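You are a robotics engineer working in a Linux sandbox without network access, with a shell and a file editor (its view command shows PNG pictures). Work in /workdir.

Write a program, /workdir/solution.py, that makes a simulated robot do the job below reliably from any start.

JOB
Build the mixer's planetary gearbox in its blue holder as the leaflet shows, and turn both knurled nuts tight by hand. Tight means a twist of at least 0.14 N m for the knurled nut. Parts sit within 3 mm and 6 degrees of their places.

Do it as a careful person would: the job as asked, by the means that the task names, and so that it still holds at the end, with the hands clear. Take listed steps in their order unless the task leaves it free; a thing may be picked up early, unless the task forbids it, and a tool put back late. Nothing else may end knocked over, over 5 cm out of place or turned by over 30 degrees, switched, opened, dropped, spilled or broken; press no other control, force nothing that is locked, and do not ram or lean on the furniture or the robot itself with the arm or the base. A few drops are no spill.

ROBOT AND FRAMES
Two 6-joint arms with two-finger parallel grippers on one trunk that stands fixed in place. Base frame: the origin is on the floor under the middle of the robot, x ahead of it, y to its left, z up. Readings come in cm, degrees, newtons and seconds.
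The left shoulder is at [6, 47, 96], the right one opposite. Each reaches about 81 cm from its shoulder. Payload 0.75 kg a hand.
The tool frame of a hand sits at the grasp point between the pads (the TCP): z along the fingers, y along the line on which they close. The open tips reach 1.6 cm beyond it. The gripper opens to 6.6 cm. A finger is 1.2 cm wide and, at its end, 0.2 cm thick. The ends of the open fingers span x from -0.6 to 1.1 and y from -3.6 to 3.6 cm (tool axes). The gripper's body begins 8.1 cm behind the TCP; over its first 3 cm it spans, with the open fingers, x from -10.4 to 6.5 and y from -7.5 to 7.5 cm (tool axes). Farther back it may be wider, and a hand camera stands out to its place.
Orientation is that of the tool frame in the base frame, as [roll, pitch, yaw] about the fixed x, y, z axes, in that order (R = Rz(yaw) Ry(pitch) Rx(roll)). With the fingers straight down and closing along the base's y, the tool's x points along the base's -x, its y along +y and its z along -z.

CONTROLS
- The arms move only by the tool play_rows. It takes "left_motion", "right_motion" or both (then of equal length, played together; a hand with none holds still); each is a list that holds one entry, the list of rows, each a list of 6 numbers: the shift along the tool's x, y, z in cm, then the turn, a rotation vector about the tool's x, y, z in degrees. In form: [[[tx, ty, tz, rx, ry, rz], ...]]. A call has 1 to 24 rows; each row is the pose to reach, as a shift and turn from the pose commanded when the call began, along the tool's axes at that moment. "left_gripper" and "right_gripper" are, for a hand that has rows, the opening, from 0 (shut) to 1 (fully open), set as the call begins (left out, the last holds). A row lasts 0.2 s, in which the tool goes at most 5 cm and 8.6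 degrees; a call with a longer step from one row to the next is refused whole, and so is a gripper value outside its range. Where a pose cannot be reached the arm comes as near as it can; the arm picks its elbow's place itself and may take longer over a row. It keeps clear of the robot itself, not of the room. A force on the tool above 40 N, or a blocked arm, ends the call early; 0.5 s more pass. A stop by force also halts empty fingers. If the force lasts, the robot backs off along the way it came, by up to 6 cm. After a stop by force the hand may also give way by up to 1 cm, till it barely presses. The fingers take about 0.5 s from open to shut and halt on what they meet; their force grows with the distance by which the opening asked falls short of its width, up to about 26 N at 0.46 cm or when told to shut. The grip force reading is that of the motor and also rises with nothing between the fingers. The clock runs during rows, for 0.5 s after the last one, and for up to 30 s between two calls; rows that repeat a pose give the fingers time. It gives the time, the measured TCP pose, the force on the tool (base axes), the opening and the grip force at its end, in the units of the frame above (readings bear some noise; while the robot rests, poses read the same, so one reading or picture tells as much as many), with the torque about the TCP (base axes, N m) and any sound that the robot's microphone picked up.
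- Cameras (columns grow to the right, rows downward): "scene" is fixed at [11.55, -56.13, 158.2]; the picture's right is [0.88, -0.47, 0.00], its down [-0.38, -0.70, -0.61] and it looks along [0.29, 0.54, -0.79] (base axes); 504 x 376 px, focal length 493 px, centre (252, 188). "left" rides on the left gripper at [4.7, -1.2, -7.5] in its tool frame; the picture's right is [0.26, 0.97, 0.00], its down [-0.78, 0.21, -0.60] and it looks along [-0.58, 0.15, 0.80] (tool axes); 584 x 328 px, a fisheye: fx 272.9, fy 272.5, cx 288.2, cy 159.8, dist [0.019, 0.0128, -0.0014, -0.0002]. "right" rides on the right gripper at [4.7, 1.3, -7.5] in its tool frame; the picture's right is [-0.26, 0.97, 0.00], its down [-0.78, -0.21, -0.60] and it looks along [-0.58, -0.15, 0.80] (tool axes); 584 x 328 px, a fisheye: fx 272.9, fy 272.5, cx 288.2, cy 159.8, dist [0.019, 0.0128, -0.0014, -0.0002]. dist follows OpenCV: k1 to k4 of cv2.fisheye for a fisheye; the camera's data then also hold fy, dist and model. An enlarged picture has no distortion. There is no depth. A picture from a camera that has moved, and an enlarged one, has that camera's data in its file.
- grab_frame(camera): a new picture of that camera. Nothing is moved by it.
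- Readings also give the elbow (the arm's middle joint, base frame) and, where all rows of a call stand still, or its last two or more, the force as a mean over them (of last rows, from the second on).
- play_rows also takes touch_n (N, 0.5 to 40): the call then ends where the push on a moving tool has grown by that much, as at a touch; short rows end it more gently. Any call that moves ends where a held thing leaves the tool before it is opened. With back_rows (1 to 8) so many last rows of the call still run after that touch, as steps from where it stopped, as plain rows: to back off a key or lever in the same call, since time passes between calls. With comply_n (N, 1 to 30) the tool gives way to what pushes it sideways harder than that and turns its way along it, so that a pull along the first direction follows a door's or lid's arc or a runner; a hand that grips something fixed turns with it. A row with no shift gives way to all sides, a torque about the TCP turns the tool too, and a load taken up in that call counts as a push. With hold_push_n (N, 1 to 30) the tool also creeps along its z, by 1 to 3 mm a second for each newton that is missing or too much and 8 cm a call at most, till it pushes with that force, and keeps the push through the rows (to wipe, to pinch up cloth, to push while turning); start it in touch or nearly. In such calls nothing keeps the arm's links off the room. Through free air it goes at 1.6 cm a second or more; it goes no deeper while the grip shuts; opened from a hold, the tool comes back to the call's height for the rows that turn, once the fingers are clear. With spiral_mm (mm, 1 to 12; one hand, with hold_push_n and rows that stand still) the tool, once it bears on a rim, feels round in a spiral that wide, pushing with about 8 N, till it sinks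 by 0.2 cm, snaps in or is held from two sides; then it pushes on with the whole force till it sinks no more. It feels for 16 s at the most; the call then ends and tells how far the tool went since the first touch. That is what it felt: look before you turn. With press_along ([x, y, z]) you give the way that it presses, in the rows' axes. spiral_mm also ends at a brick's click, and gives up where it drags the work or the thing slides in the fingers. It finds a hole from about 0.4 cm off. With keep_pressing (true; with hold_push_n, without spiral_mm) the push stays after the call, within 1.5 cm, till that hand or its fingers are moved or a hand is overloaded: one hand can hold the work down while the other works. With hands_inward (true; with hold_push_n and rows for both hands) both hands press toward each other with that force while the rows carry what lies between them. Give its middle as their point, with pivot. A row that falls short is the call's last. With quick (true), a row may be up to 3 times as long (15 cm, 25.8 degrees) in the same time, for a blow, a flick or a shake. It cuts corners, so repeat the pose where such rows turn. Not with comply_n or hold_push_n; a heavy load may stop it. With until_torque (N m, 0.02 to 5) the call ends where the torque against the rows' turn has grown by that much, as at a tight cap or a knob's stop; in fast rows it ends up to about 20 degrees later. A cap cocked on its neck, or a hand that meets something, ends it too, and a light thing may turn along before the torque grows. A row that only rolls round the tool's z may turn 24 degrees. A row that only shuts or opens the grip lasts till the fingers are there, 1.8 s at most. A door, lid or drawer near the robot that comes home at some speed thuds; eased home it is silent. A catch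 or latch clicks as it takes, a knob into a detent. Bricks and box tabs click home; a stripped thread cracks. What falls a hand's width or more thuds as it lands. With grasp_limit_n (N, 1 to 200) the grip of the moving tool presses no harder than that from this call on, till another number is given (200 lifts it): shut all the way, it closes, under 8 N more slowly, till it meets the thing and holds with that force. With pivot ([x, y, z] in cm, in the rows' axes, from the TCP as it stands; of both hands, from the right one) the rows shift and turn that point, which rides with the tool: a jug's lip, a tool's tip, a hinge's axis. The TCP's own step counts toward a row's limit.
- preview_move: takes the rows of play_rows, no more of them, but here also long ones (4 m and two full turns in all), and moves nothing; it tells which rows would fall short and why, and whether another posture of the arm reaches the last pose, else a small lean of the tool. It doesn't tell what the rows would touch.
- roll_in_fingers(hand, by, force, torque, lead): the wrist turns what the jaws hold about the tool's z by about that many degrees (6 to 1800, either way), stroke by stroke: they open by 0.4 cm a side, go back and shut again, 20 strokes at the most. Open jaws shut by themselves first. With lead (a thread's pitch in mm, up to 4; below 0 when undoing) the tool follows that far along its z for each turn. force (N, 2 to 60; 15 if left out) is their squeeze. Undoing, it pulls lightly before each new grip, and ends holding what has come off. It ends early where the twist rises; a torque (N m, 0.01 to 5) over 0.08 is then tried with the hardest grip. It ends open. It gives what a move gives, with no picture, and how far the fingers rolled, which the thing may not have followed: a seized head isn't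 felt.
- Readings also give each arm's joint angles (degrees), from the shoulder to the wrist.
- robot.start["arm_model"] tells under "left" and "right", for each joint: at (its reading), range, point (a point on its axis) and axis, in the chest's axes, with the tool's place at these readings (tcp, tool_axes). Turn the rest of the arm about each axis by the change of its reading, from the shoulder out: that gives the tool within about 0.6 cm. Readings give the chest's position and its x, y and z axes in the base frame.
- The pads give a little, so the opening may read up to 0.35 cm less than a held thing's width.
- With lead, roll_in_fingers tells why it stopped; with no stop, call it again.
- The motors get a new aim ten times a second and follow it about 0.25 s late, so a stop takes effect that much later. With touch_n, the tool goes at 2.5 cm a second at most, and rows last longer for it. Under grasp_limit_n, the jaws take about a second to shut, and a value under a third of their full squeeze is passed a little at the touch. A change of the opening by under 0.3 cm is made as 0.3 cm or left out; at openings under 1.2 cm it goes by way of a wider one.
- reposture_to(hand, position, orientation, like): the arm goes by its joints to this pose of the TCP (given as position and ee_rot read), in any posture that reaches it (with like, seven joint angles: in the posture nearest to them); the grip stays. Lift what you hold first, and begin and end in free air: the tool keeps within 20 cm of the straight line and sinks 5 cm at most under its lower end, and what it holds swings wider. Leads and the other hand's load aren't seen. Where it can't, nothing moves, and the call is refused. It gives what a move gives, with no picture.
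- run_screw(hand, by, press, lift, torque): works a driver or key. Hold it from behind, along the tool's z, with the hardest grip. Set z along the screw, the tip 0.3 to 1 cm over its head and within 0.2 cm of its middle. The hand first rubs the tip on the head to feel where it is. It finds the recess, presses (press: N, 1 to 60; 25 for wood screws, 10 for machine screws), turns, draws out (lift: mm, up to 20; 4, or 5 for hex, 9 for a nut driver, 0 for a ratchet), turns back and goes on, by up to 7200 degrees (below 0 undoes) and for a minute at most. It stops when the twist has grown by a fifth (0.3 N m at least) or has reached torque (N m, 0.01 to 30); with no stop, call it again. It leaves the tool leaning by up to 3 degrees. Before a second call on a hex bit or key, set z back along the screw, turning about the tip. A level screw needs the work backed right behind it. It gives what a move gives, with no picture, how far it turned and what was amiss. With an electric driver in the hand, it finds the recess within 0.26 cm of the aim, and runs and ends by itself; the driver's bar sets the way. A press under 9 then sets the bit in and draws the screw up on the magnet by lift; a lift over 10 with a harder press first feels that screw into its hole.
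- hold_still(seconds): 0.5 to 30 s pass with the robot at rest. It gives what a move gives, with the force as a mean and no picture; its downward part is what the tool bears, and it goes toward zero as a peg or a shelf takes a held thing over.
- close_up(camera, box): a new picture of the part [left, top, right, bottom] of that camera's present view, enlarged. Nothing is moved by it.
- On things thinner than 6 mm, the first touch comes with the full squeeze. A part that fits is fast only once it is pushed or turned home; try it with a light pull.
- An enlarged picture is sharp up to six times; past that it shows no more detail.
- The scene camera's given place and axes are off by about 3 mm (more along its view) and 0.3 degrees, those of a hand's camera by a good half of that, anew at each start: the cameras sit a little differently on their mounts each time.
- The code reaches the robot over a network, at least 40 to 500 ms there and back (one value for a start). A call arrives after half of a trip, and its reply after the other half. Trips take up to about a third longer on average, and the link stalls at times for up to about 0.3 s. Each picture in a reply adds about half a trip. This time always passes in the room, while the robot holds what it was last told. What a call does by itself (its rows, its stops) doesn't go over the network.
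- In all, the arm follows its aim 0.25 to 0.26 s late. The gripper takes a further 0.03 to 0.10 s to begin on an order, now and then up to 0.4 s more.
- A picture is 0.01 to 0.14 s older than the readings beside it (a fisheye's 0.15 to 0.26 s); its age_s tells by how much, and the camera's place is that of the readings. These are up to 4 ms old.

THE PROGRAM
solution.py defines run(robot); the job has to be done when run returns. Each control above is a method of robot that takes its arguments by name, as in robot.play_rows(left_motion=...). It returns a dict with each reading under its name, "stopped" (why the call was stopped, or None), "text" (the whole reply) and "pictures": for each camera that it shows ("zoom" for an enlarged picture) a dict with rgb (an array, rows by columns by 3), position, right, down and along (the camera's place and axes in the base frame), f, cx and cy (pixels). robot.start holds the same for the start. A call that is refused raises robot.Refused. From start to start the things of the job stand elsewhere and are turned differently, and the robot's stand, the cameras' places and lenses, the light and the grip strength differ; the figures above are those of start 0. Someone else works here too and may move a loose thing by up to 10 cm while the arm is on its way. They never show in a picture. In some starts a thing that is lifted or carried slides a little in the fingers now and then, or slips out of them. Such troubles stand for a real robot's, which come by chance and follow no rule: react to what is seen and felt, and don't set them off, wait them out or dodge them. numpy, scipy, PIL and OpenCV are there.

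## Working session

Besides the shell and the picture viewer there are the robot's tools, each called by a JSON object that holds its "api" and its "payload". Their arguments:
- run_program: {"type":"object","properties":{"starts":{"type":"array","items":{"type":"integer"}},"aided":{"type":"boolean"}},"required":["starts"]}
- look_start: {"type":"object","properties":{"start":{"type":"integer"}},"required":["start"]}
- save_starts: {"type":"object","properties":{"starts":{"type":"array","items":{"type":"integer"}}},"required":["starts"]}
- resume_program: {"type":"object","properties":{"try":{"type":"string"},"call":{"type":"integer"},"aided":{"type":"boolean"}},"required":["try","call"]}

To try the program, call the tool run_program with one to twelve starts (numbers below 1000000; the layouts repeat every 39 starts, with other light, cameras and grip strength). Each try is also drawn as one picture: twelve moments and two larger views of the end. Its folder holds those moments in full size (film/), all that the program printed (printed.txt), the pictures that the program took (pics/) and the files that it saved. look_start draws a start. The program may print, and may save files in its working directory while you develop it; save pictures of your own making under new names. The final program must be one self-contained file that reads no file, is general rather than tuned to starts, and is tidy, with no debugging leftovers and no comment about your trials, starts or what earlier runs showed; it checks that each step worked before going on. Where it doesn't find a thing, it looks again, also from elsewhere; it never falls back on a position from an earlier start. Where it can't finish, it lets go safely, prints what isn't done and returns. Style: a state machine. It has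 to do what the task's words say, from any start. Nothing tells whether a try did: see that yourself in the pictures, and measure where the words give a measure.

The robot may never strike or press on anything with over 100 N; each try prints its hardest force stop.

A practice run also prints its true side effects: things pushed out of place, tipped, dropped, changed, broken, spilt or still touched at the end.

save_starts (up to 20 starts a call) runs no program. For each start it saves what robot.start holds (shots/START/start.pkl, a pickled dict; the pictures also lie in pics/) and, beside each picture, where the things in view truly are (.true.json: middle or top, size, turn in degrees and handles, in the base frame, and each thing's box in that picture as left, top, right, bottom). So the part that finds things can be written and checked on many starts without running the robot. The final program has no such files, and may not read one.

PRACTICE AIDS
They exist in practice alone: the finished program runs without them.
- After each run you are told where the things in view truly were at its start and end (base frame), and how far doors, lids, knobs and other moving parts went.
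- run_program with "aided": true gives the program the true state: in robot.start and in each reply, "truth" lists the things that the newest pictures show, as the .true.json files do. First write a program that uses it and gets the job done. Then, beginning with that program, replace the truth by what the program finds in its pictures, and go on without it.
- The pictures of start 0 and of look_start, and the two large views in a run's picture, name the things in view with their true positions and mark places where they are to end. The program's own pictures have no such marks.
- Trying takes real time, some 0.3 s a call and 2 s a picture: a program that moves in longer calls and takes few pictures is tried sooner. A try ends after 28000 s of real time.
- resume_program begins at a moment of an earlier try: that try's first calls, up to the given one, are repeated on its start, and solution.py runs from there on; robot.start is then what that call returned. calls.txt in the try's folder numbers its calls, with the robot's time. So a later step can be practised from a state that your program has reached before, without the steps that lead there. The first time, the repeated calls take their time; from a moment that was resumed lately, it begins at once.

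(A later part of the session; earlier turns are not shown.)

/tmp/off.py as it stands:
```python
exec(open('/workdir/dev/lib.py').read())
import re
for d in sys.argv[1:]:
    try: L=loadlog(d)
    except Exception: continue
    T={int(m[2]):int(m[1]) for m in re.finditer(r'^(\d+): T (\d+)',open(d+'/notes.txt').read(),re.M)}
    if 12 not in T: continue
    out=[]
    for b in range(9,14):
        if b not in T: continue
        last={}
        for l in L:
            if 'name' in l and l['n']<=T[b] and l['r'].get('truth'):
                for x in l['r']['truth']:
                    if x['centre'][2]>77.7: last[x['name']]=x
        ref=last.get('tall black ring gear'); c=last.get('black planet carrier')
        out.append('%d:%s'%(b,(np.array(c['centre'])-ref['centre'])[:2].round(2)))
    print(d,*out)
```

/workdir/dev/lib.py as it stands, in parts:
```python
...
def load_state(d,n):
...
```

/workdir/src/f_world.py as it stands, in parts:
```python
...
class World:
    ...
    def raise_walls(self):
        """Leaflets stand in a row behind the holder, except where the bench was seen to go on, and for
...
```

```bash
cd /workdir; cat src/f_world.py
```

```text
# ----------------------------------------------------------------------------------------------
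# What is known of the bench, and how the gripper gets at things on it.
# ----------------------------------------------------------------------------------------------

TRAVEL = BENCH + 13.5
DOWN = np.diag([-1.0, 1, -1])
WORK_AREA = ((-24, 24), (-43, 40))  # ahead of and to the left of the holder
CELL = 0.4


def leaflet_corners(foot, right, left):
    return [(foot + x, y, BENCH + z) for y in (right, left) for x, z in ((0, 0), (15, 27), (25, 0))]


@dataclass(eq=False)
class Thing:
    kind: Kind
    frame: np.ndarray
    fitted: bool = False
    set_aside: bool = False

    @property
    def body(self):
        return self.kind.shape, self.frame

    @property
    def middle(self):
        return self.kind.middle(self.frame)

    def clashes(self, other):
        """Whether the two cannot both be there."""
        apart = length((self.middle - other.middle)[:2])
        if self.kind is other.kind:
            return apart < max(1.7, 0.7 * self.kind.width)
        alike = abs(self.kind.height - other.kind.height) < 2 or tipped(self.frame) or tipped(other.frame)
        return apart < 1.2 and alike and BLOCK not in (self.kind, other.kind)


class World:
    def __init__(self, holder):
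        self.holder = holder
        self.things = []
        ahead, across = (np.arange(*ends, CELL) for ends in WORK_AREA)
        self.cells = np.stack(np.broadcast_arrays(ahead[:, None], across, 0), -1) + holder[:3, 3]
        self.green = np.zeros(self.cells.shape[:2], bool)
        self.bench = self.green.copy()
        self.raise_walls()

    def note_bench(self, view):
        """Take in where a view shows the bare bench."""
        green = view.sample(view.project(self.cells), view.colours["green"].astype(np.float32)) > 0.9
        green[green] = view.sees(self.cells[green])
        self.green |= ndimage.binary_opening(green)
        if self.green.any():
            rim = cv2.convexHull(np.argwhere(self.green)[:, ::-1].astype(np.int32))
            self.bench = cv2.fillConvexPoly(self.green.astype(np.uint8), rim, 1) > 0
        self.raise_walls()

    def raise_walls(self):
        """Leaflets stand in a row behind the holder, except where the bench was seen to go on, and for
        a few cm beyond its end. A wall is behind them."""
        xs, ys = self.cells[:, 0, 0], self.cells[0, :, 1]
        ends = np.where(self.green, xs[:, None], 0).max(0)[np.abs(ys - self.holder[1, 3]) < 14]
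        foot = self.holder[0, 3] + np.clip(np.percentile(ends, 70) - self.holder[0, 3], 8.5, 11)
        gaps = self.green[(xs > foot + 2.5) & (xs < foot + 11)].sum(0) > 1
        gaps = ndimage.binary_dilation(gaps, iterations=12, mask=~self.green.any(0))
        edges = np.r_[-150, ys, 150]
        self.leaflets, self.foot = Shape(), foot
        for run, in ndimage.find_objects(ndimage.label(~np.r_[False, gaps, False])[0]):
            right, left = edges[run][[0, -1]]
            if left - right > 9:
                self.leaflets.hull(leaflet_corners(foot, right, left))
        self.walls = Shape().box((0, 150), (-150, 150), (0, BENCH)).box((-40, 18), (-70, 70), (0, 89))
        self.walls.box((foot + 19.5, 150), (-150, 150), (0, 200))
        for side in ((-150, ys[0]), (ys[-1], 150)):
            self.walls.box((xs[0], 150), side, (0, BENCH + 7))
        self.walls.hulls += self.leaflets.hulls

    def on_bench(self, places):
        cells = np.round((places[..., :2] - self.cells[0, 0, :2]) / CELL).astype(int) + 1
        rows, columns = np.moveaxis(np.clip(cells, 0, np.array(self.bench.shape) + 1), -1, 0)
        return np.pad(self.bench, 1)[rows, columns]

    def gearbox(self):
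        return [(HOLDER, self.holder)] + [thing.body for thing in self.things if thing.fitted]

    def loose(self):
        return [thing for thing in self.things if not thing.fitted and thing.kind is not BLOCK]

    def in_holder(self, thing):
        return length((thing.middle - self.holder[:3, 3])[:2]) < 4.5 and thing.frame[2, 3] > BENCH + 0.7

    def hinders(self, thing, wanted):
        """Whether a loose thing stands on a wanted one, or stands tall beside the holder."""
        if length((thing.middle - self.holder[:3, 3])[:2]) < 8 and thing.kind.heights(thing.frame)[1] > BENCH + 2.6:
            return True
        return not tipped(thing.frame) and self.support(thing.kind, thing.frame[:3, 3])[0] in wanted

    def bodies(self, but=None):
        return [(HOLDER, self.holder)] + [thing.body for thing in self.things if thing is not but]

    def enter(self, thing):
        """Note a loose thing, in the place of whatever was believed to lie there."""
        self.things = [other for other in self.things if other.fitted or not thing.clashes(other)] + [thing]

    def support(self, kind, place):
        """What a part that stands over this place rests on, if not the bench, and at what height."""
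        for thing in self.things:
            x, y, _ = carry(inverse(thing.frame), place)
            if thing.kind is BLOCK and abs(x) < 2.3 and abs(y) < 9.6:
                return thing, BENCH + (2.0 if kind is BLACK_CARRIER else BLOCK.height)
            if (thing.kind.reversible and not thing.fitted and kind.height > 2.5 and kind is not BLOCK
                    and math.hypot(x, y) < thing.kind.width / 2 + 0.1):
                return thing, thing.frame[2, 3] + thing.kind.height
        x, y, _ = carry(inverse(self.holder), place)
        return None, BENCH + 0.6 * (abs(x) < 4.3 and abs(y) < 5.6)

    def drop(self, kind, frame):
        """How far a part in this pose is above the bench, the holder's plate or the block."""
        skin = carry(frame, kind.shape.skin)
        floor = np.full(len(skin), BENCH)
        blocks = [(thing.frame, (2.3, 9.6), BLOCK.height) for thing in self.things if thing.kind is BLOCK]
        for base, half, height in [(self.holder, (4.2, 5.5), 0.6), *blocks]:
            over = (np.abs(carry(inverse(base), skin)[:, :2]) < np.array(half) - 0.2).all(1)
            floor[over & (height < 1 or over.mean() > 0.5)] = BENCH + height
        return (skin[:, 2] - floor).min()

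    def obstacles(self, place, but=None):
        """Points on everything that stands round a place."""
        points = np.vstack([carry(frame, shape.skin) for shape, frame in self.bodies(but)])
        away = length(points[:, :2] - place[:2])
        return points[(away < 22) & (points[:, 2] > place[2] - 2.5)]

    def clearance(self, tool, opening, points):
        """The gripper's room, less an allowance that grows with the distance from its tips."""
        hand = fingers(round(opening, 1))
        corners = np.vstack(hand.corners + PALM.corners)
        reach = length(corners - PINCH)
        corners = carry(tool, corners)
        room = (self.walls.distance(corners) - 0.07 * reach)[reach > opening / 2 + 2].min()
        local = carry(inverse(tool), points[points[:, 2] > corners[:, 2].min() - 0.03])
        allowance = 0.04 * np.maximum(1.6 - local[:, 2], 0)
        for shape, near in ((hand, (np.abs(local[:, 0]) < 4.2) & (local[:, 2] < 2.6)),
                            (PALM, local[:, 2] < -5.5)):
            near &= np.abs(local[:, 1]) < 8.5
            room = (shape.distance(local[near]) - allowance[near]).min(initial=room)
        return room


def grasp(kind, lean, yaw):
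    """The tool's pose in the frame of a part that it holds. The fingers lean about the line on
    which they close: with the camera below them for a positive lean, else with it above."""
    rotation = about_z(yaw) @ about_y(-lean) @ DOWN
    to_corner = np.clip(lean / 75, -0.2, 0.2)
    height = kind.grip + 0.5 * abs(math.cos(lean * RAD)) + (0.5 - abs(to_corner)) * abs(math.sin(lean * RAD))
    return pose(UP * height - rotation @ (PINCH + (to_corner, 0, 0)), rotation)


def tool_for(kind, frame, lean, yaw):
    """The tool's pose that holds a part in this pose, with the fingertips clear of what it lies on."""
    tool = (frame if kind.eared else unspun(frame)) @ grasp(kind, lean, yaw)
    if tipped(frame):
        return shifted(tool, UP * max(0, kind.heights(frame)[0] + 0.12 - carry(tool, TIP_CORNERS)[:, 2].min()))
    return tool


def squared(grip, kind):
    """Where the shutting pads bring a part that stands so in the tool's frame."""
    pinch = carry(grip, UP * (kind.grip + 0.3))
    tilt = np.cross(grip[:3, 2], grip[:3, 2] * (1, 0, 1)) / RAD
    return nudge(np.r_[0, -pinch[1], 0, tilt], pinch) @ grip


def stances(world, arm, thing, frame, opening, rise, leans=range(-50, 51, 5)):
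    """The cost of each lean and yaw at which the arm can hold a part in this pose."""
    kind, costs = thing.kind, {}
    points = world.obstacles(carry(frame, UP * kind.grip), thing)
    if kind.eared:
        ears = length(kind.shape.skin[:, :2]) > kind.width / 2 + 0.15
        points = np.vstack([points, carry(frame, kind.shape.skin[ears])])
    # Only under a wide part that lies on its side is there room for one finger to be the lower.
    yaws = [yaw for yaw in range(0, 360, 10)
            if kind.eared or not tipped(frame) or abs(wrap(yaw, 180)) <= 30 * (kind.width > 4)]
    for lean, yaw in itertools.product(leans, yaws):
        tool = tool_for(kind, frame, lean, yaw)
        strain = max(arm.strain(tool), arm.strain(shifted(tool, UP * rise)))
        if strain < 1:
            room = min(world.clearance(tool, width, points)
                       for width in {opening, kind.width if kind.eared else opening})
            if room > 0.03:
                costs[lean, yaw] = 2 * strain ** 2 + 12 * max(0, 0.6 - room) ** 2 + awkward(tool)
    return costs


def lean_of(tool):
    return math.atan2(-tool[2, 0], -tool[2, 2]) / RAD


def awkward(tool):
    """The camera sees best from straight above, and the fingers hold best when upright."""
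    lean = lean_of(tool)
    return (((lean + 26) / 40) ** 2 + (lean / 32) ** 2) / 2 + 6 * tool[2, 1] ** 2


@dataclass
class Plan:
    arm: Arm
    thing: Thing
    goal: np.ndarray
    lean: float
    pick_yaw: float
    place_yaw: float
    cost: float = 0.0
    fits: bool = False  # whether the part goes into the gearbox, or is only set aside

    def likeness(self, other):
        turns = wrap(np.array([self.pick_yaw - other.pick_yaw, self.place_yaw - other.place_yaw]))
        return (self.arm is other.arm) * np.exp(-((self.lean - other.lean) / 15) ** 2 - (turns / 40) ** 2).sum()


def cheapest(plans):
    return min(filter(None, plans), key=lambda plan: plan.cost, default=None)


def plan_transfer(world, arms, thing, start, goal, rise, failed, held=None):
    """The easiest way, unlike the failed ones, to take a part, unless it is held, to the goal."""
    kind, plans = thing.kind, []
    steepest = 110 if tipped(start) and tipped(goal) else 60 if tipped(start) else 50
    for arm in arms:
        if held:
            picks = {(held.lean, held.pick_yaw): 0}
        else:
            picks = stances(world, arm, thing, start, open_for(kind), 5, range(-steepest, steepest + 1, 5))
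        places = stances(world, arm, thing, goal, kind.width + 0.5, rise, sorted({lean for lean, _ in picks}))
        for (lean, pick_yaw), (same, place_yaw) in itertools.product(picks, places):
            if lean == same and not (kind.eared and (pick_yaw - place_yaw) % 180):
                plan = Plan(arm, thing, goal, lean, pick_yaw, place_yaw)
                plan.cost = picks[lean, pick_yaw] + places[lean, place_yaw] + sum(map(plan.likeness, failed))
                plans.append(plan)
    return cheapest(plans)


def roomy_places(world, thing):
    """Places on the bench, the best first, where a part has room round it."""
    free = world.bench.copy()
    free[world.cells[..., 0] > world.foot - 6] = False
    for shape, frame in world.bodies(thing):
        cells = np.round((carry(frame, shape.skin)[:, :2] - world.cells[0, 0, :2]) / CELL).astype(int)
        free[tuple(np.clip(cells, 0, np.array(free.shape) - 1).T)] = False
    room = ndimage.distance_transform_edt(np.pad(free, 1))[1:-1, 1:-1] * CELL - thing.kind.size / 2
    away = length((world.cells - world.holder[:3, 3])[..., :2])
    merit = np.where((room > 1.5) & (away > 11), np.minimum(room, 5) - away / 15, -np.inf)
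    while merit.max() > -np.inf:
        place = world.cells[np.unravel_index(merit.argmax(), merit.shape)]
        merit[length(world.cells - place) < 6] = -np.inf
        yield place


def plan_aside(world, arms, thing, failed, held=None, onward=None):
    """A way to bring a part to a roomy place on the bench: upright, else leaning so that it falls
    upright, else as it lies. With onward, only to poses for which that gives a further plan."""
    kind = thing.kind
    rounds = [[about_z(yaw) for yaw in ((0, 45, 90, 135) if kind.eared else (0,))]]
    if tipped(thing.frame) or held and abs(held.lean) > 30:
        tilt = 30 if kind.reversible else kind.lying[0] if kind.lying else 0
        rounds.append([about_z(yaw) @ about_y(tilt) for yaw in range(0, 360, 45)])
        if kind is OUTPUT_CARRIER and tipped(thing.frame):  # it hardly stands on its shaft
            rounds.reverse()
    for turns, place in itertools.product(rounds, list(itertools.islice(roomy_places(world, thing), 8))):
        plans = []
        for turned in turns:
            goal = pose(rotation=turned)
            goal = shifted(goal, place - kind.middle(goal) * (1, 1, 0) - UP * kind.heights(goal)[0])
            plan = plan_transfer(world, arms, thing, thing.frame, goal, 5, failed, held)
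            if plan and onward:
                further = onward(thing, tilted_to(goal, 0, place) if kind.reversible else goal)
                plan = further and replace(plan, cost=plan.cost + further.cost)
            plans.append(plan)
        if any(plans):
            return cheapest(plans)
    return None


@dataclass
class Stroke:
    """The clockwise way of the fingers round a nut."""

    arm: Arm
    lean: float
    first: float
    span: float
    depth: float  # how much lower than to carry it they grip
    opening: float  # on the way back
    cost: float
    drift: np.ndarray = field(default_factory=lambda: np.zeros(3))  # of the arm's readings, by its end

    def tool(self, nut, share=0.0, height=0.0):
        tool = tool_for(NUT, nut, self.lean, self.first - share * self.span)
        return shifted(tool, UP * (height - self.depth) + share * self.drift)

    def play(self, nut, start, end):
        self.arm.glide(self.arm.through(self.tool(nut, share) for share in np.linspace(start, end, 16)[1:]))


def plan_stroke(world, arms, nut, seat, spans, depth, opening, failed):
    """The longest easy stroke round a nut. A deep grip holds best with the fingers upright."""
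    strokes = []
    for arm in arms:
        costs = stances(world, arm, nut, shifted(seat, -UP * depth), opening, 3)
        angles = {stance: arm.angles_for(tool_for(NUT, seat, *stance)) for stance in costs}
        for (lean, first), span in itertools.product(costs, spans):
            way = [(lean, yaw % 360) for yaw in range(first - span, first + 1, 10)]
            worst = max(costs.get(stance, np.inf) for stance in way)
            if worst < np.inf and np.abs(np.diff([angles[stance] for stance in way], axis=0)).max() < 20:
                tried = sum(other.arm is arm and abs(other.lean - lean) < 12 for other in failed)
                cost = 300 / span + worst + tried + depth * (lean / 10) ** 2
                strokes.append(Stroke(arm, lean, first, span, depth, opening, cost))
    if not strokes:
        raise Trouble("there is no room to turn the nut")
    return cheapest(strokes)


def open_for(kind):
    return min(kind.width + 1.6, FULL_OPENING)


def lifted(arm, angles, level):
    """Raise the arm at its shoulder till the whole gripper is above a level."""
    angles = angles.copy()
    for _ in range(3):
        points = carry(arm.tool_at(angles), HAND_CORNERS)
        lowest = points[points[:, 2].argmin()]
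        angles[SHOULDER] -= max(0, level - lowest[2]) / length((lowest - arm.chain.shoulder)[:2]) / RAD
    return angles


def drawn_back(arm, angles, foot):
    """Draw the arm back till the whole gripper is before the row of leaflets."""
    for _ in range(2):
        x, _, z = carry(arm.tool_at(angles), HAND_CORNERS).T
        depth = (x - foot - (z - BENCH) * 15 / 27)[z < BENCH + 31].max(initial=-9) + 4
        if depth > 0:
            angles = angles + np.r_[np.linalg.solve(arm.chain.rates(angles)[:3, :3], (-depth, 0, 0)), 0, 0, 0]
    return angles


def travel(arm, target, foot, hang=0.0, **options):
    """Go over everything on the bench, and before the leaflets, to a pose."""
    start, (end,) = arm.angles, arm.through([target])
    count = int(np.abs(end - start).max() / 5) + 2
    over = [lifted(arm, angles, TRAVEL + hang) for angles in np.linspace(start, end, count)]
    path = [start, over[0], *(drawn_back(arm, angles, foot) for angles in over), over[-1], end]
    arm.glide([angles for pair in itertools.pairwise(path) for angles in np.linspace(*pair, 4)[1:]], **options)


def viewpoint(arm, point, lean, yaw, distance):
    """The tool's pose from which its camera sees a point just ahead of the fingertips."""
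    rotation = about_z(yaw) @ about_y(-lean) @ DOWN
    eye = arm.mount[:3, 3]
    return pose(point - rotation @ (eye + unit(np.array([1.0, 0, 1.6]) - eye) * distance), rotation)


def bearing(arm, point):
    way = point - arm.chain.shoulder
    return math.atan2(way[1], way[0]) / RAD


def find_viewpoint(world, arm, point, distance, lean, turned):
    """The viewpoint nearest to the wished lean and turn from the arm's own line, or None."""
    choices = sorted(itertools.product(range(-50, 51, 5), range(-90, 91, 10)),
                     key=lambda choice: math.hypot(choice[0] - lean, (choice[1] - turned) / 2))
    points = world.obstacles(point)
    for lean, turned in choices:
        tool = viewpoint(arm, point, lean, bearing(arm, point) + turned + 180 * (lean < 0), distance)
        if arm.strain(tool) < 0.7 and world.clearance(tool, FULL_OPENING, points) > 2.5:
            return tool
    return None
```

```bash
cd /workdir; sed -n 1,340p src/h_job.py
```

```text
# ----------------------------------------------------------------------------------------------
# The job.
# ----------------------------------------------------------------------------------------------


@dataclass
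class Step:
    kind: Kind
    host: int | None  # the step whose part carries this one
    place: tuple  # in the host's frame
    entry: float  # the height over its seat at which it first meets the gearbox
    release: float  # the height at which the fingers have to let go


STEPS = [
    Step(HOUSING, None, (0, 0, 2.4), 1.2, 0),
    Step(LARGE_BEARING, 0, (0, 0, 1.7), 0.9, 0.5),
    Step(OUTPUT_CARRIER, 0, (0, 0, -1.6), 4.2, 0.3),
    *(Step(STEEL_PLANET, 2, (*at, 4.85), 1.15, 0.7) for at in pin_places(4)),
    Step(TALL_RING, 0, (0, 0, 2.6), 4.9, 0),
    Step(BLACK_CARRIER, 2, (0, 0, 4.9), 1.15, 0.2),
    *(Step(BRONZE_PLANET, 8, (*at, 1.77), 0.83, 0.3) for at in pin_places(3)),
    Step(SHORT_RING, 0, (0, 0, 4.6), 2.9, 0),
    Step(PINION, 8, (0, 0, 1.77), 0.9, 0),
    Step(COVER, 0, (0, 0, 6.0), 2.85, 0),
    Step(SMALL_BEARING, 14, (0, 0, 0.88), 1.95, 0.55),
    *(Step(NUT, 0, (*at, 6.8), 0.72, 0.5) for at in STUDS),
]
PITCH = 0.08
RUN_DOWN = 2100  # how far a nut turns before it nears its seat
TIGHT = 0.14  # N m
STATIONS = [(5, -15), (9, -30), (-10, -30), (-11, -11), (-11, 9), (4, 8), (9, 29), (-9, 27)]
STANDS = [(28, 25, 0), (22, 30, 35), (22, 30, -35), (22, 5, 0), (21, -20, 30), (19, -35, 20), (19, -30, -25)]
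PATIENCE = 8  # setbacks in one step


class State(enum.Enum):
    (FIND_HOLDER, CALIBRATE, SURVEY, SEARCH, CHOOSE, PICK, INSERT, SET_DOWN, CHECK, SCREW, TIGHTEN,
     NEXT_STEP, RECOVER, GIVE_UP, FINISH, END) = range(16)


class Job:
    """A state machine: each state is the method of its name, and returns the next state."""

    def __init__(self, robot):
        self.robot = robot
        self.arms = [Arm(robot, name) for name in ("left", "right")]
        self.scene = SceneCamera(robot)
        self.world = None
        self.arm = None  # the one at work; the other is parked
        self.plan = None
        self.grip = None  # the held part's pose in the tool's frame
        self.built = []
        self.stroke = None
        self.turned = 0  # by how much the step's nut has been turned
        self.failed = []  # the step's plans that did not work
        self.failed_strokes = []
        self.setbacks = 0
        self.last_seen = None  # where a part went missing
        self.doubts = []
        self.state = self.interrupted = State.FIND_HOLDER

    def run(self):
        while self.state is not State.END:
            try:
                self.state = getattr(self, self.state.name.lower())()
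            except (Trouble, self.robot.Refused) as trouble:
                print(f"{self.state.name.lower()}: {trouble}")
                self.setbacks += 1
                if self.state is State.FINISH:
                    self.state = State.END
                elif self.state is State.GIVE_UP:
                    self.state = State.FINISH
                elif self.world is None or self.setbacks > PATIENCE + 2:
                    self.state = State.GIVE_UP
                elif self.state is not State.RECOVER:
                    self.interrupted, self.state = self.state, State.RECOVER

    @property
    def step(self):
        return STEPS[len(self.built)]

    @property
    def seat(self):
        base = self.world.holder if self.step.host is None else self.built[self.step.host].frame
        return pose(carry(base, self.step.place), yaw=yaw_of(base))

    @property
    def rest(self):
        """Where the step's part should now be, once it is let go."""
        left = max(0, self.step.release - PITCH * self.turned / 360) if self.step.kind is NUT else 0
        return shifted(self.seat, UP * left)

    def lacking(self):
        needed = collections.Counter(step.kind for step in STEPS)
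        return needed - collections.Counter(thing.kind for thing in self.world.things)

    # Moving about ------------------------------------------------------------------------------

    def go(self, arm, target):
        """Travel with what the arm holds, or else with open fingers."""
        if self.arm not in (None, arm):
            self.park(self.arm)
        self.arm, arm.correction = arm, np.eye(4)
        if self.grip is None:
            arm.asked = FULL_OPENING
            travel(arm, target, self.world.foot, **{arm.name + "_gripper": 1.0})
        else:
            travel(arm, target, self.world.foot, self.plan.thing.kind.grip + 0.5)

    def park(self, arm):
        arm.correction = np.eye(4)
        travel(arm, pose(arm.chain.shoulder + (24, 0, 8), DOWN), self.world.foot if self.world else 99)

    # Getting to know the bench -----------------------------------------------------------------

    def find_holder(self):
        holder = seek_holder(self.scene, 0.01)
        for arm in self.arms:
            self.park(arm)
        if holder is None:
            holder = seek_holder(self.scene, 0.01)
        for arm in self.arms:
            if holder is None:
                travel(arm, pose((32, arm.chain.shoulder[1] / 5, BENCH + 28), about_y(-45) @ DOWN), 99)
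                holder = seek_holder(arm, 3)
                self.park(arm)
        if holder is None:
            raise Trouble("the blue holder is not to be seen")
        self.world = World(holder)
        return State.CALIBRATE

    def calibrate(self):
        """Look at the holder from several stands with each arm, and at the arm's own fingers."""
        world, seen, sights = self.world, self.world.holder, []
        for arm in self.arms:
            glimpses, before = [], len(sights)
            for distance, lean, turned in STANDS:
                target = find_viewpoint(world, arm, world.holder[:3, 3] + 2 * UP, distance, lean, turned)
                if target is None:
                    continue
                self.go(arm, target)
                doubt = 1 if len(sights) > before else 2.2
                view = arm.look(world.holder[:3, 3] + 2 * UP, 5 + 4 * doubt)
                found = fit_holder(view, world.holder, spread_of(doubt, 2 * doubt), 2.6 * doubt)
                if found.match > 0.55:
                    sights.append((arm, arm.angles, inverse(view.frame) @ found.motion @ world.holder))
                    world.holder = solve_offsets(self.arms, sights, seen)
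                if not glimpses or (len(glimpses) == 1 and lean < -25):
                    glimpses.append(arm.look_at_fingers())
            if len(sights) < before + 3:
                raise Trouble(f"the {arm.name} camera does not make out the holder")
            match, motion = fit_fingers(glimpses)
            note("fingers", match, motion[:3, 3], len(sights))
            if match > 0.5:
                arm.mount = inverse(motion) @ arm.mount
            world.holder = solve_offsets(self.arms, sights, seen)
            note(arm.offsets, world.holder[:3, 3], yaw_of(world.holder))
        self.world = World(world.holder)
        return State.SURVEY

    def look_round(self, point, fresh, lean=-20, turned=0, missed=()):
        """Look at the bench round a point, and closely at whatever is not among the fresh things."""
        world = self.world
        arm = self.arms[int(point[1] < world.holder[1, 3] / 2)]
        target = find_viewpoint(world, arm, point, 30, lean, turned)
        if target is None:
            return
        self.go(arm, target)
        wide = arm.look_wide()
        world.note_bench(wide)
        world.things = [thing for thing in world.things if thing.fitted or not vanished(wide, thing)]
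        find_block(world, wide)
        tried = length(wide.grid[1] - point) > 13
        for _ in range(16):
            known = [thing for thing in world.things if thing.fitted or thing.kind is BLOCK] + fresh
            patches = [patch for patch in unexplained(world, wide, known, 0.7, 0.6) if tried[patch].mean() < 0.6]
            if not patches:
                break
            places = wide.on_level(wide.grid[0][patches[0]], BENCH + 1)
            middle = (places.min(0) + places.max(0)) / 2
            radius = np.clip(length(places - middle).max() + 2 + 1.5 * (OUTPUT_CARRIER in missed), 5, 9)
            fresh += take_stock(world, arm.look(middle, radius), missed)
            tried |= patches[0] | (length(wide.grid[1] - middle) < 3)

    def survey(self):
        fresh = []
        for ahead, left in STATIONS:
            self.look_round(self.world.holder[:3, 3] + (ahead, left, 0), fresh)
        return State.SEARCH

    def search(self):
        """Look again for what is lacking: first where it was last, then everywhere from other sides."""
        points = [self.world.holder[:3, 3] + (ahead, left, 0) for ahead, left in [(0, 0), *STATIONS]]
        if self.last_seen is not None:
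            points = sorted([self.last_seen, *points], key=lambda point: length(point - self.last_seen))
        for lean, turned in ((-20, 0), (0, 35), (-30, -35)):
            fresh = []
            for point in points:
                if not self.lacking():
                    return State.CHOOSE
                note("lacking", [kind.name for kind in self.lacking()])
                self.look_round(point, fresh, lean, turned, self.lacking())
        if any(thing.kind is self.step.kind for thing in self.world.loose()):
            return State.CHOOSE
        print(f"The {self.step.kind.name} is not to be found.")
        return State.GIVE_UP

    # Choosing what to move ---------------------------------------------------------------------

    def choose(self):
        """Plan to fit the step's part; if that cannot be done at once, to move it or another part."""
        world, arms, kind = self.world, self.arms, self.step.kind
        wanted = [thing for thing in world.loose() if thing.kind is kind]
        wanted = [thing for thing in wanted if world.in_holder(thing)] or wanted
        if not wanted:
            return State.SEARCH
        others = [thing for thing in world.loose() if thing not in wanted]
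        near = sorted((thing for thing in others if not thing.set_aside),
                      key=lambda thing: length(thing.middle - wanted[0].middle))[:3]

        def plans():
            yield from (plan_aside(world, arms, thing, self.failed)
                        for thing in others if world.hinders(thing, wanted))
            yield cheapest(self.plan_fitting(thing, thing.frame) for thing in wanted)
            self.setbacks += 1
            if self.setbacks < PATIENCE:
                yield plan_aside(world, arms, wanted[0], self.failed, onward=self.plan_fitting)
                yield from (plan_aside(world, arms, thing, self.failed) for thing in near)

        self.plan = next(filter(None, plans()), None)
        if self.plan is None:
            world.things = [thing for thing in world.things if thing not in wanted]
            raise Trouble(f"there is no way to bring the {kind.name} to its place")
        return State.PICK

    def plan_fitting(self, thing, start):
        goal = shifted(self.seat, UP * self.step.release)
        plan = plan_transfer(self.world, self.arms, thing, start, goal, self.step.entry + 3, self.failed)
        return plan and replace(plan, fits=True)

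    def next_step(self):
        self.plan.thing.fitted = True
        self.built.append(self.plan.thing)
        self.plan, self.failed, self.failed_strokes, self.setbacks, self.turned = None, [], [], 0, 0
        return State.FINISH if len(self.built) == len(STEPS) else State.CHOOSE

    # Taking a part -----------------------------------------------------------------------------

    def locate(self, search):
        """Look at the loose part; correct where it lies and how the arm stands to the bench."""
        arm, thing, kind = self.arm, self.plan.thing, self.plan.thing.kind
        view = arm.look(thing.middle, kind.size * 0.6 + search + 0.6)
        others = [(*body, 0.05) for body in self.world.bodies(thing)]
        spread = resting_spread(kind, thing.frame, search, 0.4)
        match, frame = fit_part(view, kind, thing.frame, spread, others, search)
        note("locate", kind.name, match, gap(frame, thing.frame))
        if (match < kind.least_match(frame) - 0.05
                or not view.has_colour(kind.colour, kind.shape, frame, others, strict=False)):
            raise Trouble(f"the {kind.name} is not where it was")
        level = frame if tipped(frame) else tilted_to(frame, tilt_of(thing.frame), kind.middle(frame))
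        sunk = kind.heights(thing.frame)[0] - kind.heights(level)[0]
        # A picture tells the distance of a small part less surely than the arm knows its height.
        ray = unit(kind.middle(frame) - view.eye) * np.clip((3.3 / kind.width) ** 2, 0.5, 2.5)
        along = ray * ray[2] * sunk / (1 + ray[2] ** 2)
        thing.frame = shifted(level, np.r_[along[:2], sunk])
        arm.correct(shifted(frame, along) @ inverse(thing.frame), view)

    def pick(self):
        plan = self.plan
        arm, thing, kind = plan.arm, plan.thing, plan.thing.kind
        note("==", kind.name, arm.name, plan.lean, plan.pick_yaw, plan.place_yaw, plan.cost, "" if plan.fits else "ASIDE", thing.middle, tilt_of(thing.frame))

        def target(height=0.0):
            return shifted(tool_for(kind, thing.frame, plan.lean, plan.pick_yaw), UP * height)

        tool = target()
        above = kind.heights(thing.frame)[1] - carry(tool, TIP_CORNERS)[:, 2].min() + 2.5
        back = -unit(tool[:3, 2] * (1, 1, 0)) * above * max(0, math.tan(lean_of(tool) * RAD) - 0.2)
        self.go(arm, shifted(target(above), back))
        self.locate(1.7)
        arm.grip(open_for(kind))
        near = min(1.2, above - 2)
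        arm.glide(arm.line(arm.tool, target(above - 1.7)) + arm.line(target(above - 1.7), target(near)), 0.5)
        self.locate(0.4)
        arm.settle(target(0.5), within=0.12)
        arm.settle(target(0.06), within=0.1, under=0.1)
        arm.grip(0, 12)
        arm.grip(0)
        note("opening", arm.opening, arm.miss(target(), PINCH))
        if not arm.holds(kind):
            raise Trouble(f"the fingers did not shut on the {kind.name}")
        self.grip = squared(inverse(arm.tool) @ thing.frame, kind)
        arm.rise(5, 0.5)
        self.check_grip(self.look_at_held())
        return State.INSERT if plan.fits else State.SET_DOWN

    def look_at_held(self):
        kind = self.plan.thing.kind
        return self.arm.look(kind.middle(self.arm.tool @ self.grip), kind.size * 0.55 + 0.8)

    def follow_grip(self, view):
        """Follow the part in the fingers: by a little, or by more if it has clearly slid."""
        arm, thing, kind = self.arm, self.plan.thing, self.plan.thing.kind
        held = arm.tool @ self.grip
        spread = spread_of([0.1, 0.1, 0.03], 0.2)
        spread[3:, 3:] += 9 * bool(kind.period) * np.outer(held[:3, 2], held[:3, 2])
        match, frame = refine([view], kind, held, spread, reach=0.15)
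        slid = refine([view], kind, held, spread_of(0.3, [4, 4, 6]), search=0.7)
        if max(match, slid[0]) < 0.55 or slid[0] > match + 0.08:
            slid = best([slid, fit_slid(view, kind, held, arm.tool)])
        note("grip", match, gap(frame, held), *(("SLID", slid[0], gap(slid[1], held)) if slid[0] > match + 0.08 else ()))
        if slid[0] > match + 0.08:
            match, frame = slid
        if match > 0.4:
            thing.frame, self.grip = frame, inverse(arm.tool) @ frame
        return match > 0.4

    def check_grip(self, view):
        if not (self.arm.holds(self.plan.thing.kind) and self.follow_grip(view)):
            raise Trouble(f"the {self.plan.thing.kind.name} is not in the fingers as it should be")

    # Putting it in -----------------------------------------------------------------------------

    def sight_gearbox(self, height, search=0.0):
        """Look at the gearbox; correct how the arm stands to it, and how its parts have turned. Once
        the arm knows about where it stands, a poor match, as of a tilted gearbox, changes nothing."""
        arm, thing = self.arm, self.plan.thing
        point = self.seat[:3, 3] + UP * height
        view = arm.look(point, 5.5)
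        in_front = [(thing.kind.shape, thing.frame if self.grip is None else arm.tool @ self.grip, 0.08)]
        for reach in (search, search + 1):
            match, motion, frames = fit_gearbox(view, self.world.holder, self.built, in_front, point, reach)
            if match > (0.3 if search else 0.42):
                arm.correct(motion, view)
                for part, frame in zip(self.built, frames):
                    part.frame = pose([*frame[:2, 3], part.frame[2, 3]], yaw=yaw_of(frame))
                return view
        if search:
            raise Trouble("the gearbox does not look as it should")
```

```bash
cd /workdir; sed -n 341,660p src/h_job.py
```

```text
        return view

    def carrying_to(self, goal, height):
        """The tool's pose that holds the part so high over its goal."""
        plan, kind = self.plan, self.plan.thing.kind
        turned = yaw_of(inverse(goal) @ tool_for(kind, goal, plan.lean, plan.place_yaw) @ self.grip)
        turned = 180 * round(turned / 180) if kind.eared else turned
        return shifted(goal, UP * height) @ pose(yaw=turned) @ inverse(self.grip)

    def lower(self):
        """Feed the held part down. Where it is held up at the entry, feel round under a light push."""
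        arm, step = self.arm, self.step
        free, touches, held_at, height = [arm.force[2]], 0, np.inf, np.inf
        trace = []
        for count in range(80):
            guided = height < step.entry - 0.35  # then it is the gripped end that has to be steered
            point = carry(self.grip, UP * step.kind.grip * guided)
            miss = arm.miss(self.carrying_to(self.seat, step.release), point)
            height, aside = step.release - miss[2], length(miss[:2])
            push, inside = arm.force[2] - np.median(free), height < step.entry - 0.5
            trace.append("%.2f/%.2f/%.0f" % (height - step.entry, aside, push))
            if height < held_at - 0.25:
                touches, held_at = 0, height
            nearly = -miss[2] < np.clip((step.entry - step.release) / 3, 0.13, 0.25)
            if miss[2] > -0.06 or touches > (2 if nearly else 8 if inside else 26):
                break
            if push > (4.5 if inside and not nearly else 2.5) and height < step.entry + 0.3:
                touches += 1
                if touches > 3 and not inside:
                    miss[:2] += heading(55.0 * touches)[:2] * min(0.2, 0.02 + 0.012 * touches)
                miss[2] = np.clip((push - (7 if inside else 5)) / 25, -0.08, 0.15)
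            elif height > step.entry - 0.15 and not nearly:
                miss[2] = -np.clip(height - step.entry - 0.1, 0.2 if aside < 0.08 + count / 300 else 0.02, 0.3)
            else:
                miss[2] = max(miss[2] - 0.05, -0.4)
                miss[:2] *= max(0, 1 - 0.05 / aside)
            if height > step.entry + 0.15:
                free.append(arm.force[2])
            arm.approach(miss, point, 0.55 if guided else 0.8)
        note("down", *trace, "left", height - step.release)
        if push > 2.5:
            arm.relax()
        if height < step.entry - 0.35 and step.kind in (BLACK_CARRIER, BRONZE_PLANET):
            self.centre_carrier()

    def centre_carrier(self):
        """The black carrier floats between the planets, and the next ring only goes over it while it
        is on the axis. Bring it there by the part in the fingers."""
        floating, foot = self.built[8:], self.grip[:3, 3]
        if floating:
            move(floating, pose((self.built[0].frame - floating[0].frame)[:3, 3] * (1, 1, 0)))
        aside = self.arm.miss(self.carrying_to(self.seat, 0), foot)[:3] * (1, 1, 0)
        note("centre", aside)
        self.arm.settle(shifted(self.arm.tool, aside), foot, 0.06)

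    def sight_stud(self):
        """A held nut hides its stud: draw it aside to see how the gearbox has turned."""
        over = self.carrying_to(self.seat, self.step.entry + 1.2)
        way = unit(over[:3, 0] * (1, 1, 0))
        self.arm.slide(shifted(over, -3 * way * np.sign(way[0])), 0.4)
        self.sight_gearbox(self.step.entry)
        self.arm.slide(over, 0.4)

    def insert(self):
        arm, step, kind, entry = self.arm, self.step, self.step.kind, self.step.entry

        def target(height):
            return self.carrying_to(self.seat, height)

        def watch(search=0.0):
            self.check_grip(self.sight_gearbox(entry, search))
            miss = arm.miss(target(0), self.grip[:3, 3])
            note("seen", miss, "over entry", -miss[2] - entry)
            return -miss[2], length(miss[:2]), length(miss[3:5])

        def home(height, aside, tilt, tried):
            if kind is NUT:
                return aside < 0.35 and height < entry + (0.03 if aside < 0.09 else -0.09)
            if kind.eared and tilt > 6:  # on one stud only
                return False
            return (height < step.release + (0.3 if aside < 0.07 else 0.15)
                    or height < entry - (2 if tried < 2 else 0.35))

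        self.go(arm, target(max(entry + 1.5, BENCH + 10.5 - self.seat[2, 3] - kind.grip)))
        height = watch(1.0)[0]
        if height > entry + 1.7:
            arm.glide(arm.line(arm.tool, target(height)) + arm.line(target(height), target(entry + 1.2)), 0.4)
        for tried in range(4):
            arm.settle(target(entry + 0.6), self.grip[:3, 3], 0.12)
            watch()
            self.lower()
            if home(*watch(), tried):
                self.let_go(target(self.rest[2, 3] - self.seat[2, 3]) @ self.grip)
                return State.CHECK
            show_truth(kind)
            arm.slide(target(entry + 0.9), 0.2)
            if kind is NUT:
                self.sight_stud()
        raise Trouble(f"the {kind.name} does not go in")

    def let_go(self, resting):
        """Open as far as there is room, and rise."""
        arm, thing, kind = self.arm, self.plan.thing, self.plan.thing.kind
        points = self.world.obstacles(resting[:3, 3] + UP * kind.grip, thing)
        widths = [width for width in np.linspace(open_for(kind), kind.width + 0.5, 4)
                  if self.world.clearance(shifted(arm.tool, UP * 0.2), width, points) > 0.1]
        thing.frame, self.grip = resting, None
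        arm.grip(max(widths, default=kind.width + 0.5))
        arm.rise(max(3, max(kind.heights(resting)[1] + 3, BENCH + 12) - arm.tool[2, 3]), 0.4)
        arm.grip(FULL_OPENING)

    def see_seated(self, view):
        """The step's part's pose if the view shows it in its place, else None."""
        thing, kind = self.plan.thing, self.step.kind
        others = [(*body, 0.02) for body in self.world.bodies(thing)]
        start = pose(self.rest[:3, 3], yaw=yaw_of(thing.frame))
        spread, play = resting_spread(kind, start, 0.1, 0.3), 0.4 if kind is NUT else 0.22
        match, frame = fit_part(view, kind, start, spread, others)
        if match < 0.5:
            match, frame = fit_part(view, kind, start, spread, others, play)
        miss = frame[:3, 3] - start[:3, 3]
        note("placed", match, gap(frame, start))
        if match < 0.5 or length(miss[:2]) > play or abs(miss[2]) > 2.1 * play:
            return None
        thing.frame = pose(start[:3, 3] + np.clip(miss, -0.06, 0.06) * (0.5, 0.5, 0), yaw=yaw_of(frame))
        return frame

    def check(self):
        """See that the part sits in its place; if one view leaves a doubt, look from other sides."""
        world, thing, kind, views = self.world, self.plan.thing, self.step.kind, []
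        thing.frame = pose(self.rest[:3, 3], yaw=yaw_of(thing.frame))
        for stand in (None, (-25, 0), (5, 40), (5, -40)):
            target = stand and find_viewpoint(world, self.arm, carry(self.seat, UP * kind.height), 18, *stand)
            if target is not None:
                self.go(self.arm, target)
            with contextlib.suppress(Trouble):
                views.append(self.sight_gearbox(kind.grip, 1.0 if stand else 0.0))
                if self.see_seated(views[-1]) is not None:
                    return State.SCREW if kind is NUT else State.NEXT_STEP
        if not views:
            raise Trouble("the gearbox is not to be made out")
        others = [(*body, 0.02) for body in world.bodies(thing)]
        match, frame = fit_caught(views[1:] or views, kind, thing.frame, self.step.entry, others)
        note("caught", match, gap(frame, thing.frame))
        print(f"check: the {kind.name} does not sit in its place")
        self.failed.append(self.plan)
        self.plan, self.turned, self.setbacks = None, 0, self.setbacks + 1
        if match > 0.5:
            thing.frame = frame
        else:
            world.things.remove(thing)
            self.last_seen = world.holder[:3, 3]
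        return State.SEARCH if self.setbacks < PATIENCE else State.GIVE_UP

    def set_down(self):
        """Put the held part on the bench, feeling for it."""
        arm, plan, kind = self.arm, self.plan, self.plan.thing.kind
        self.go(arm, self.carrying_to(plan.goal, 3))
        self.follow_grip(self.look_at_held())
        arm.slide(self.carrying_to(plan.goal, 1.5), 0.4)
        arm.settle(self.carrying_to(plan.goal, 1.2), self.grip[:3, 3], 0.3)
        free = [arm.force[2]]
        trace = []
        for _ in range(30):
            miss = arm.miss(self.carrying_to(plan.goal, -1), self.grip[:3, 3])
            trace.append("%.2f/%.0f" % (-1 - miss[2], arm.force[2]))
            if miss[2] > 0 or (miss[2] > -1.7 and arm.force[2] > np.median(free[:4]) + 4):
                break
            free.append(arm.force[2])
            arm.approach(np.r_[0, 0, -0.2, miss[3:]], self.grip[:3, 3])
        note("set down", *trace)
        arm.relax()
        resting = arm.tool @ self.grip
        if kind.reversible or not tipped(resting):
            resting = tilted_to(resting, 0, resting[:3, 3])
        self.let_go(shifted(resting, -UP * self.world.drop(kind, resting)))
        self.locate(0.8)
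        self.plan, plan.thing.set_aside = None, True
        return State.CHOOSE

    # Turning a nut -----------------------------------------------------------------------------

    def watch_nut(self, search=0.0):
        """Correct how the arm stands to the nut. Returns the nut's height over its seat."""
        self.sight_gearbox(1, search)
        view = self.arm.look(NUT.middle(self.rest), 2.2)
        frame = self.see_seated(view)
        nut_truth(self, self.turned)
        if frame is None:
            raise Trouble("the nut is not where it should be on its stud")
        seen = on_same_ray(view, NUT, frame, NUT.middle(self.rest)[2])
        self.arm.correct(pose(0.7 * (seen - self.rest)[:3, 3]), view)
        return frame[2, 3] - self.seat[2, 3]

    def reach_nut(self, spans, depth, opening):
        """Plan a stroke, and bring the open fingers round the nut."""
        stroke = self.stroke = plan_stroke(self.world, self.arms, self.plan.thing, self.seat,
                                           spans, depth, opening, self.failed_strokes)
        note("strokes", stroke.arm.name, stroke.lean, stroke.first, stroke.span)
        self.go(stroke.arm, stroke.tool(self.rest, height=3 + depth))
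        self.watch_nut(1.0)
        self.arm.grip(opening)
        self.arm.slide(stroke.tool(self.rest, height=1.3 + depth), 0.4)
        self.watch_nut()
        self.arm.settle(stroke.tool(self.rest), under=0.2)

    def turn_nut(self, force=200):
        """One stroke, there and back. Returns the twist at its end."""
        arm, stroke = self.arm, self.stroke
        arm.settle(stroke.tool(self.rest), within=0.15, under=0.2)
        if force:
            arm.grip(0, force)
            if not arm.holds(NUT):
                raise Trouble("the fingers did not shut on the nut")
        stroke.play(self.rest, 0, 1)
        twist, miss = arm.torque[2], arm.miss(stroke.tool(self.rest, 1), PINCH)
        note("stroke", self.turned, force, arm.torque, arm.force, arm.opening, miss, stroke.drift)
        if force:
            arm.grip(stroke.opening)
            self.turned += stroke.span
            if self.turned < RUN_DOWN:
                stroke.drift[:2] -= 0.5 * miss[:2]
        stroke.play(self.rest, 1, 0)
        return twist

    def screw(self):
        """Run the nut down its stud in long strokes."""
        if self.turned + 120 <= RUN_DOWN:
            self.reach_nut(range(30, 121, 10), 0, 3.2)
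            for count in range(int(RUN_DOWN - self.turned) // self.stroke.span):
                self.turn_nut(200 if count else 12)
                if count % 5 == 1:
                    self.watch_nut()
            self.arm.rise(3, 0.3)
            height = self.watch_nut(0.6)
            if height > 0.35:
                self.turned = max(0, self.step.release - height) / PITCH * 360
                raise Trouble("the nut does not come down")
        return State.TIGHTEN

    def tighten(self):
        """Go on in short strokes with a low, hard grip, till the fingers have slipped on the nut
        several times under a twist that is tight. The first strokes, with open fingers, tell what
        twist the arm's own friction shows."""
        self.reach_nut([30], 0.45, 2.8)
        idle = np.median([self.turn_nut(0) for _ in range(3)])
        slips = []
        for count in range(45):
            twist = self.turn_nut() - idle
            if twist > 0.06:
                slips.append(twist)
            if len(slips) >= 7 and np.percentile(slips[-7:], 70) >= TIGHT or len(slips) == 20:
                break
            if count % 6 == 5:
                self.watch_nut()
        note("tight", idle, np.array(slips))
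        if len(slips) < 7:
            raise Trouble("the nut does not get tight")
        if max(slips) < TIGHT:
            self.doubts.append(f"a nut took only about {max(slips):.2f} N m before the fingers slipped")
        self.arm.rise(3.5, 0.3)
        self.watch_nut(0.6)
        return State.NEXT_STEP

    # When things go wrong ----------------------------------------------------------------------

    def recover(self):
        """Get the hand free, and find out where things stand."""
        world, arm, plan, state = self.world, self.arm, self.plan, self.interrupted
        if arm:
            arm.send([arm.aim])
        if plan and self.grip is not None and arm.opening > 0.4:
            self.failed.append(plan)
            arm.rise(2 + self.step.entry, 0.2)
            self.plan = plan_aside(world, [arm], plan.thing, self.failed, plan) or plan
            return State.GIVE_UP if self.plan is plan else State.SET_DOWN
        self.grip = None
        if arm:
            if arm.asked == 0:
                arm.grip(arm.opening + 0.8)
            arm.rise(max(2, BENCH + 13 - arm.tool[2, 3]), 0.3)
            arm.grip(FULL_OPENING)
        if self.setbacks >= PATIENCE:
            return State.GIVE_UP
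        if plan is None:
            return state
        if state in (State.SCREW, State.TIGHTEN):
            self.failed_strokes.append(self.stroke or plan)
            return State.CHECK
        self.failed.append(plan)
        if state is State.CHECK or (state is State.INSERT and length((arm.tool - self.seat)[:2, 3]) < 6):
            return State.CHECK
        world.things.remove(plan.thing)
        self.plan, self.last_seen = None, np.r_[arm.tool[:2, 3], BENCH]
        return State.SEARCH

    def give_up(self):
        """Leave what is still in the hand on whatever lies under it."""
        arm = self.arm
        if self.grip is not None:
            with contextlib.suppress(Trouble):
                arm.slide(shifted(arm.tool, UP * (BENCH + 1 - arm.tool[2, 3])), 0.2, touch_n=6)
            self.grip = None
            arm.grip(arm.opening + 1)
            arm.rise(8, 0.3)
        return State.FINISH

    def finish(self):
        undone = [step.kind.name for step in STEPS[len(self.built):]] + self.doubts
        print("Not done: " + ", ".join(undone) if undone else "The gearbox is built and its nuts are tight.")
        if self.arm:
            self.park(self.arm)
        return State.END


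def run(robot):
    Job(robot).run()
```

```bash
cd /workdir; cat dev/lib.py | head -60; cat > /tmp/gm.py <<'E'
exec(open('/workdir/dev/lib.py').read())
runs=['047_start87','047_start172','047_start88','047_start89','047_start91','047_start96','042_start47','042_start54','042_start43','042_start58']
ims=[]
for d in runs:
    n=[int(f[-8:-4]) for f in sorted(glob.glob('runs/%s/state_*'%d))][14]
    j=load_state('runs/'+d,n); w=j.world; w.raise_walls()
    im=np.zeros(w.green.shape+(3,),np.uint8); im[w.bench]=(60,60,60); im[w.green]=(0,200,0)
    xs,ys=w.cells[:,0,0],w.cells[0,:,1]
    for c in w.leaflets.corners:
        im[np.ix_((xs>w.foot)&(xs<w.foot+1),(ys>c[:,1].min())&(ys<c[:,1].max()))]=(255,255,255)
    im=cv2.resize(im[::-1,::-1],None,fx=3,fy=3,interpolation=0); cv2.putText(im,d,(5,15),0,0.5,(0,255,255)); ims.append(im)
cv2.imwrite('v/a.png',np.vstack([np.hstack(ims[i:i+2]) for i in range(0,10,2)]))
E
python3 /tmp/gm.py
```

```text
import sys,glob,pickle,json,os; sys.path.insert(0,'/workdir'); sys.path.insert(0,'/workdir/dev')
from off import *
for _f in sorted(glob.glob('/workdir/src/*.py')): exec(compile(open(_f).read(),_f,'exec'))
def draw(view,bodies,others=(),z=1.0,col=(255,0,0),im=None,gamma=.8):
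    if im is None:
        im=cv2.resize((255*(view.rgb/255.)**gamma).astype(np.uint8),None,fx=z,fy=z,interpolation=cv2.INTER_CUBIC)
    _,px,_=view.edges(bodies,others)
    for u in (px+.5)*z-.5: cv2.circle(im,tuple(np.round(u*16).astype(int)),12,col,-1,cv2.LINE_AA,4)
    return im
def shapefit(build,par,free,obs,prior,rounds=4,verbose=True):
    """obs: list of [view, frame]; fits the free parameters of build(par) and each frame"""
    par=dict(par)
    for it in range(rounds):
        sh=build(par); n=len(free); A=np.eye(n)*4; b=np.zeros(n); ms=[]
        sp=sh.spacing
        for o in obs:
            v,T=o
            f=fit([v],[(sh,T)],T[:3,3],prior,reach=.15 if it<2 else .08); o[1]=T=f.motion@T; ms.append(f.match)
            eye=carry(inverse(T),v.eye); L,_=sh.edges(eye); pts,px,nr=v.edges([(sh,T)])
            if len(pts)<10: continue
            from scipy.spatial import cKDTree
            idx=cKDTree(carry(T,L)).query(pts)[1]
            Jp=np.zeros((len(pts),n))
            for k,name in enumerate(free):
                for e in (1e-4,-1e-4):
                    L2,_=build({**par,name:par[name]+e}).edges(eye)
                    if len(L2)==len(L): Jp[:,k]=((v.project(carry(T,L2[idx]))-px)*nr).sum(1)/e; break
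            Jc=np.einsum('nk,nkj->nj',nr,pixel_rates(v,pts,T[:3,3]))
            w=int(max(3,(.1 if it<rounds-3 else .04)*v.scale(T[:3,3])))
            pl,cl=v.steps_across(px,nr,w); lk=cl*np.exp(-.5*(pl/(w/2.5))**2); lk/=lk.sum(1,keepdims=True)+.2
            W=lk.sum(1); r=(lk*pl).sum(1)
            C=(Jc.T*W)@Jc+np.linalg.inv(prior)*4; B=(Jp.T*W)@Jc
            A+=(Jp.T*W)@Jp-B@np.linalg.solve(C,B.T); b+=Jp.T@r-B@np.linalg.solve(C,Jc.T@r)
        dp=np.linalg.solve(A,b)
        for k,name in enumerate(free): par[name]+=dp[k]
    if verbose: print(' '.join(f'{k}={par[k]:.3f}' for k in free),'match %.2f'%np.mean(ms))
    return par
def loadpic(d,n):
    calls=[int(l.split()[0]) for l in open(d+'/calls.txt') if 'close_up' in l or 'grab_frame' in l]
    fs=sorted([f for f in glob.glob(f'{d}/pics/*.png') if not os.path.basename(f).startswith('000')],key=lambda f:int(os.path.basename(f).split('_')[0]))
    f=fs[calls.index(n)-len(calls)]; c=json.load(open(f[:-4]+'.json')); c={k:(np.array(v) if isinstance(v,list) else v) for k,v in c.items()}
    c['rgb']=cv2.imread(f)[...,::-1].copy(); return c
def logged_views(d,name,least=.5):
    """last fit of each picture whose only body is this kind: [view, frame]"""
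    out={}
    for l in loadlog(d):
        if 'fit' in l and [b[0] for b in l['bodies']]==[name] and l['match']>least: out[l['fit']]=l
    obs=[]
    for n,l in out.items():
        v=View(loadpic(d,n),l['frame']); v.n=n
        g=lambda s:fingers(s) if isinstance(s,float) else (globals()[s].shape if isinstance(globals()[s],Kind) else globals()[s])
        v.blockers=[(g(s),f,gr) for s,f,gr in l['others'] if s is not None]
        obs.append([v,l['motion']@l['bodies'][0][1]])
    return obs
def radial(v,T,z,r0,r1,at=(0,0),least=4,a=np.arange(0,360,4.)):
    r=np.arange(r0,r1,.008)
    P=carry(T,(heading(a)[:,None]*r[None,:,None]+[*at,z]).reshape(-1,3)); px=v.project(P).reshape(len(a),len(r),2)
    S=v.sample(px); g=length(np.diff(S,axis=1)); ok=v.sees(P).reshape(len(a),len(r))[:,1:]
    g=(g*ok).sum(0)/(ok.sum(0)+1e-9); rr=r[1:]-.004
    pk=[i for i in range(1,len(g)-1) if g[i]>g[i-1] and g[i]>=g[i+1] and g[i]>least]
```

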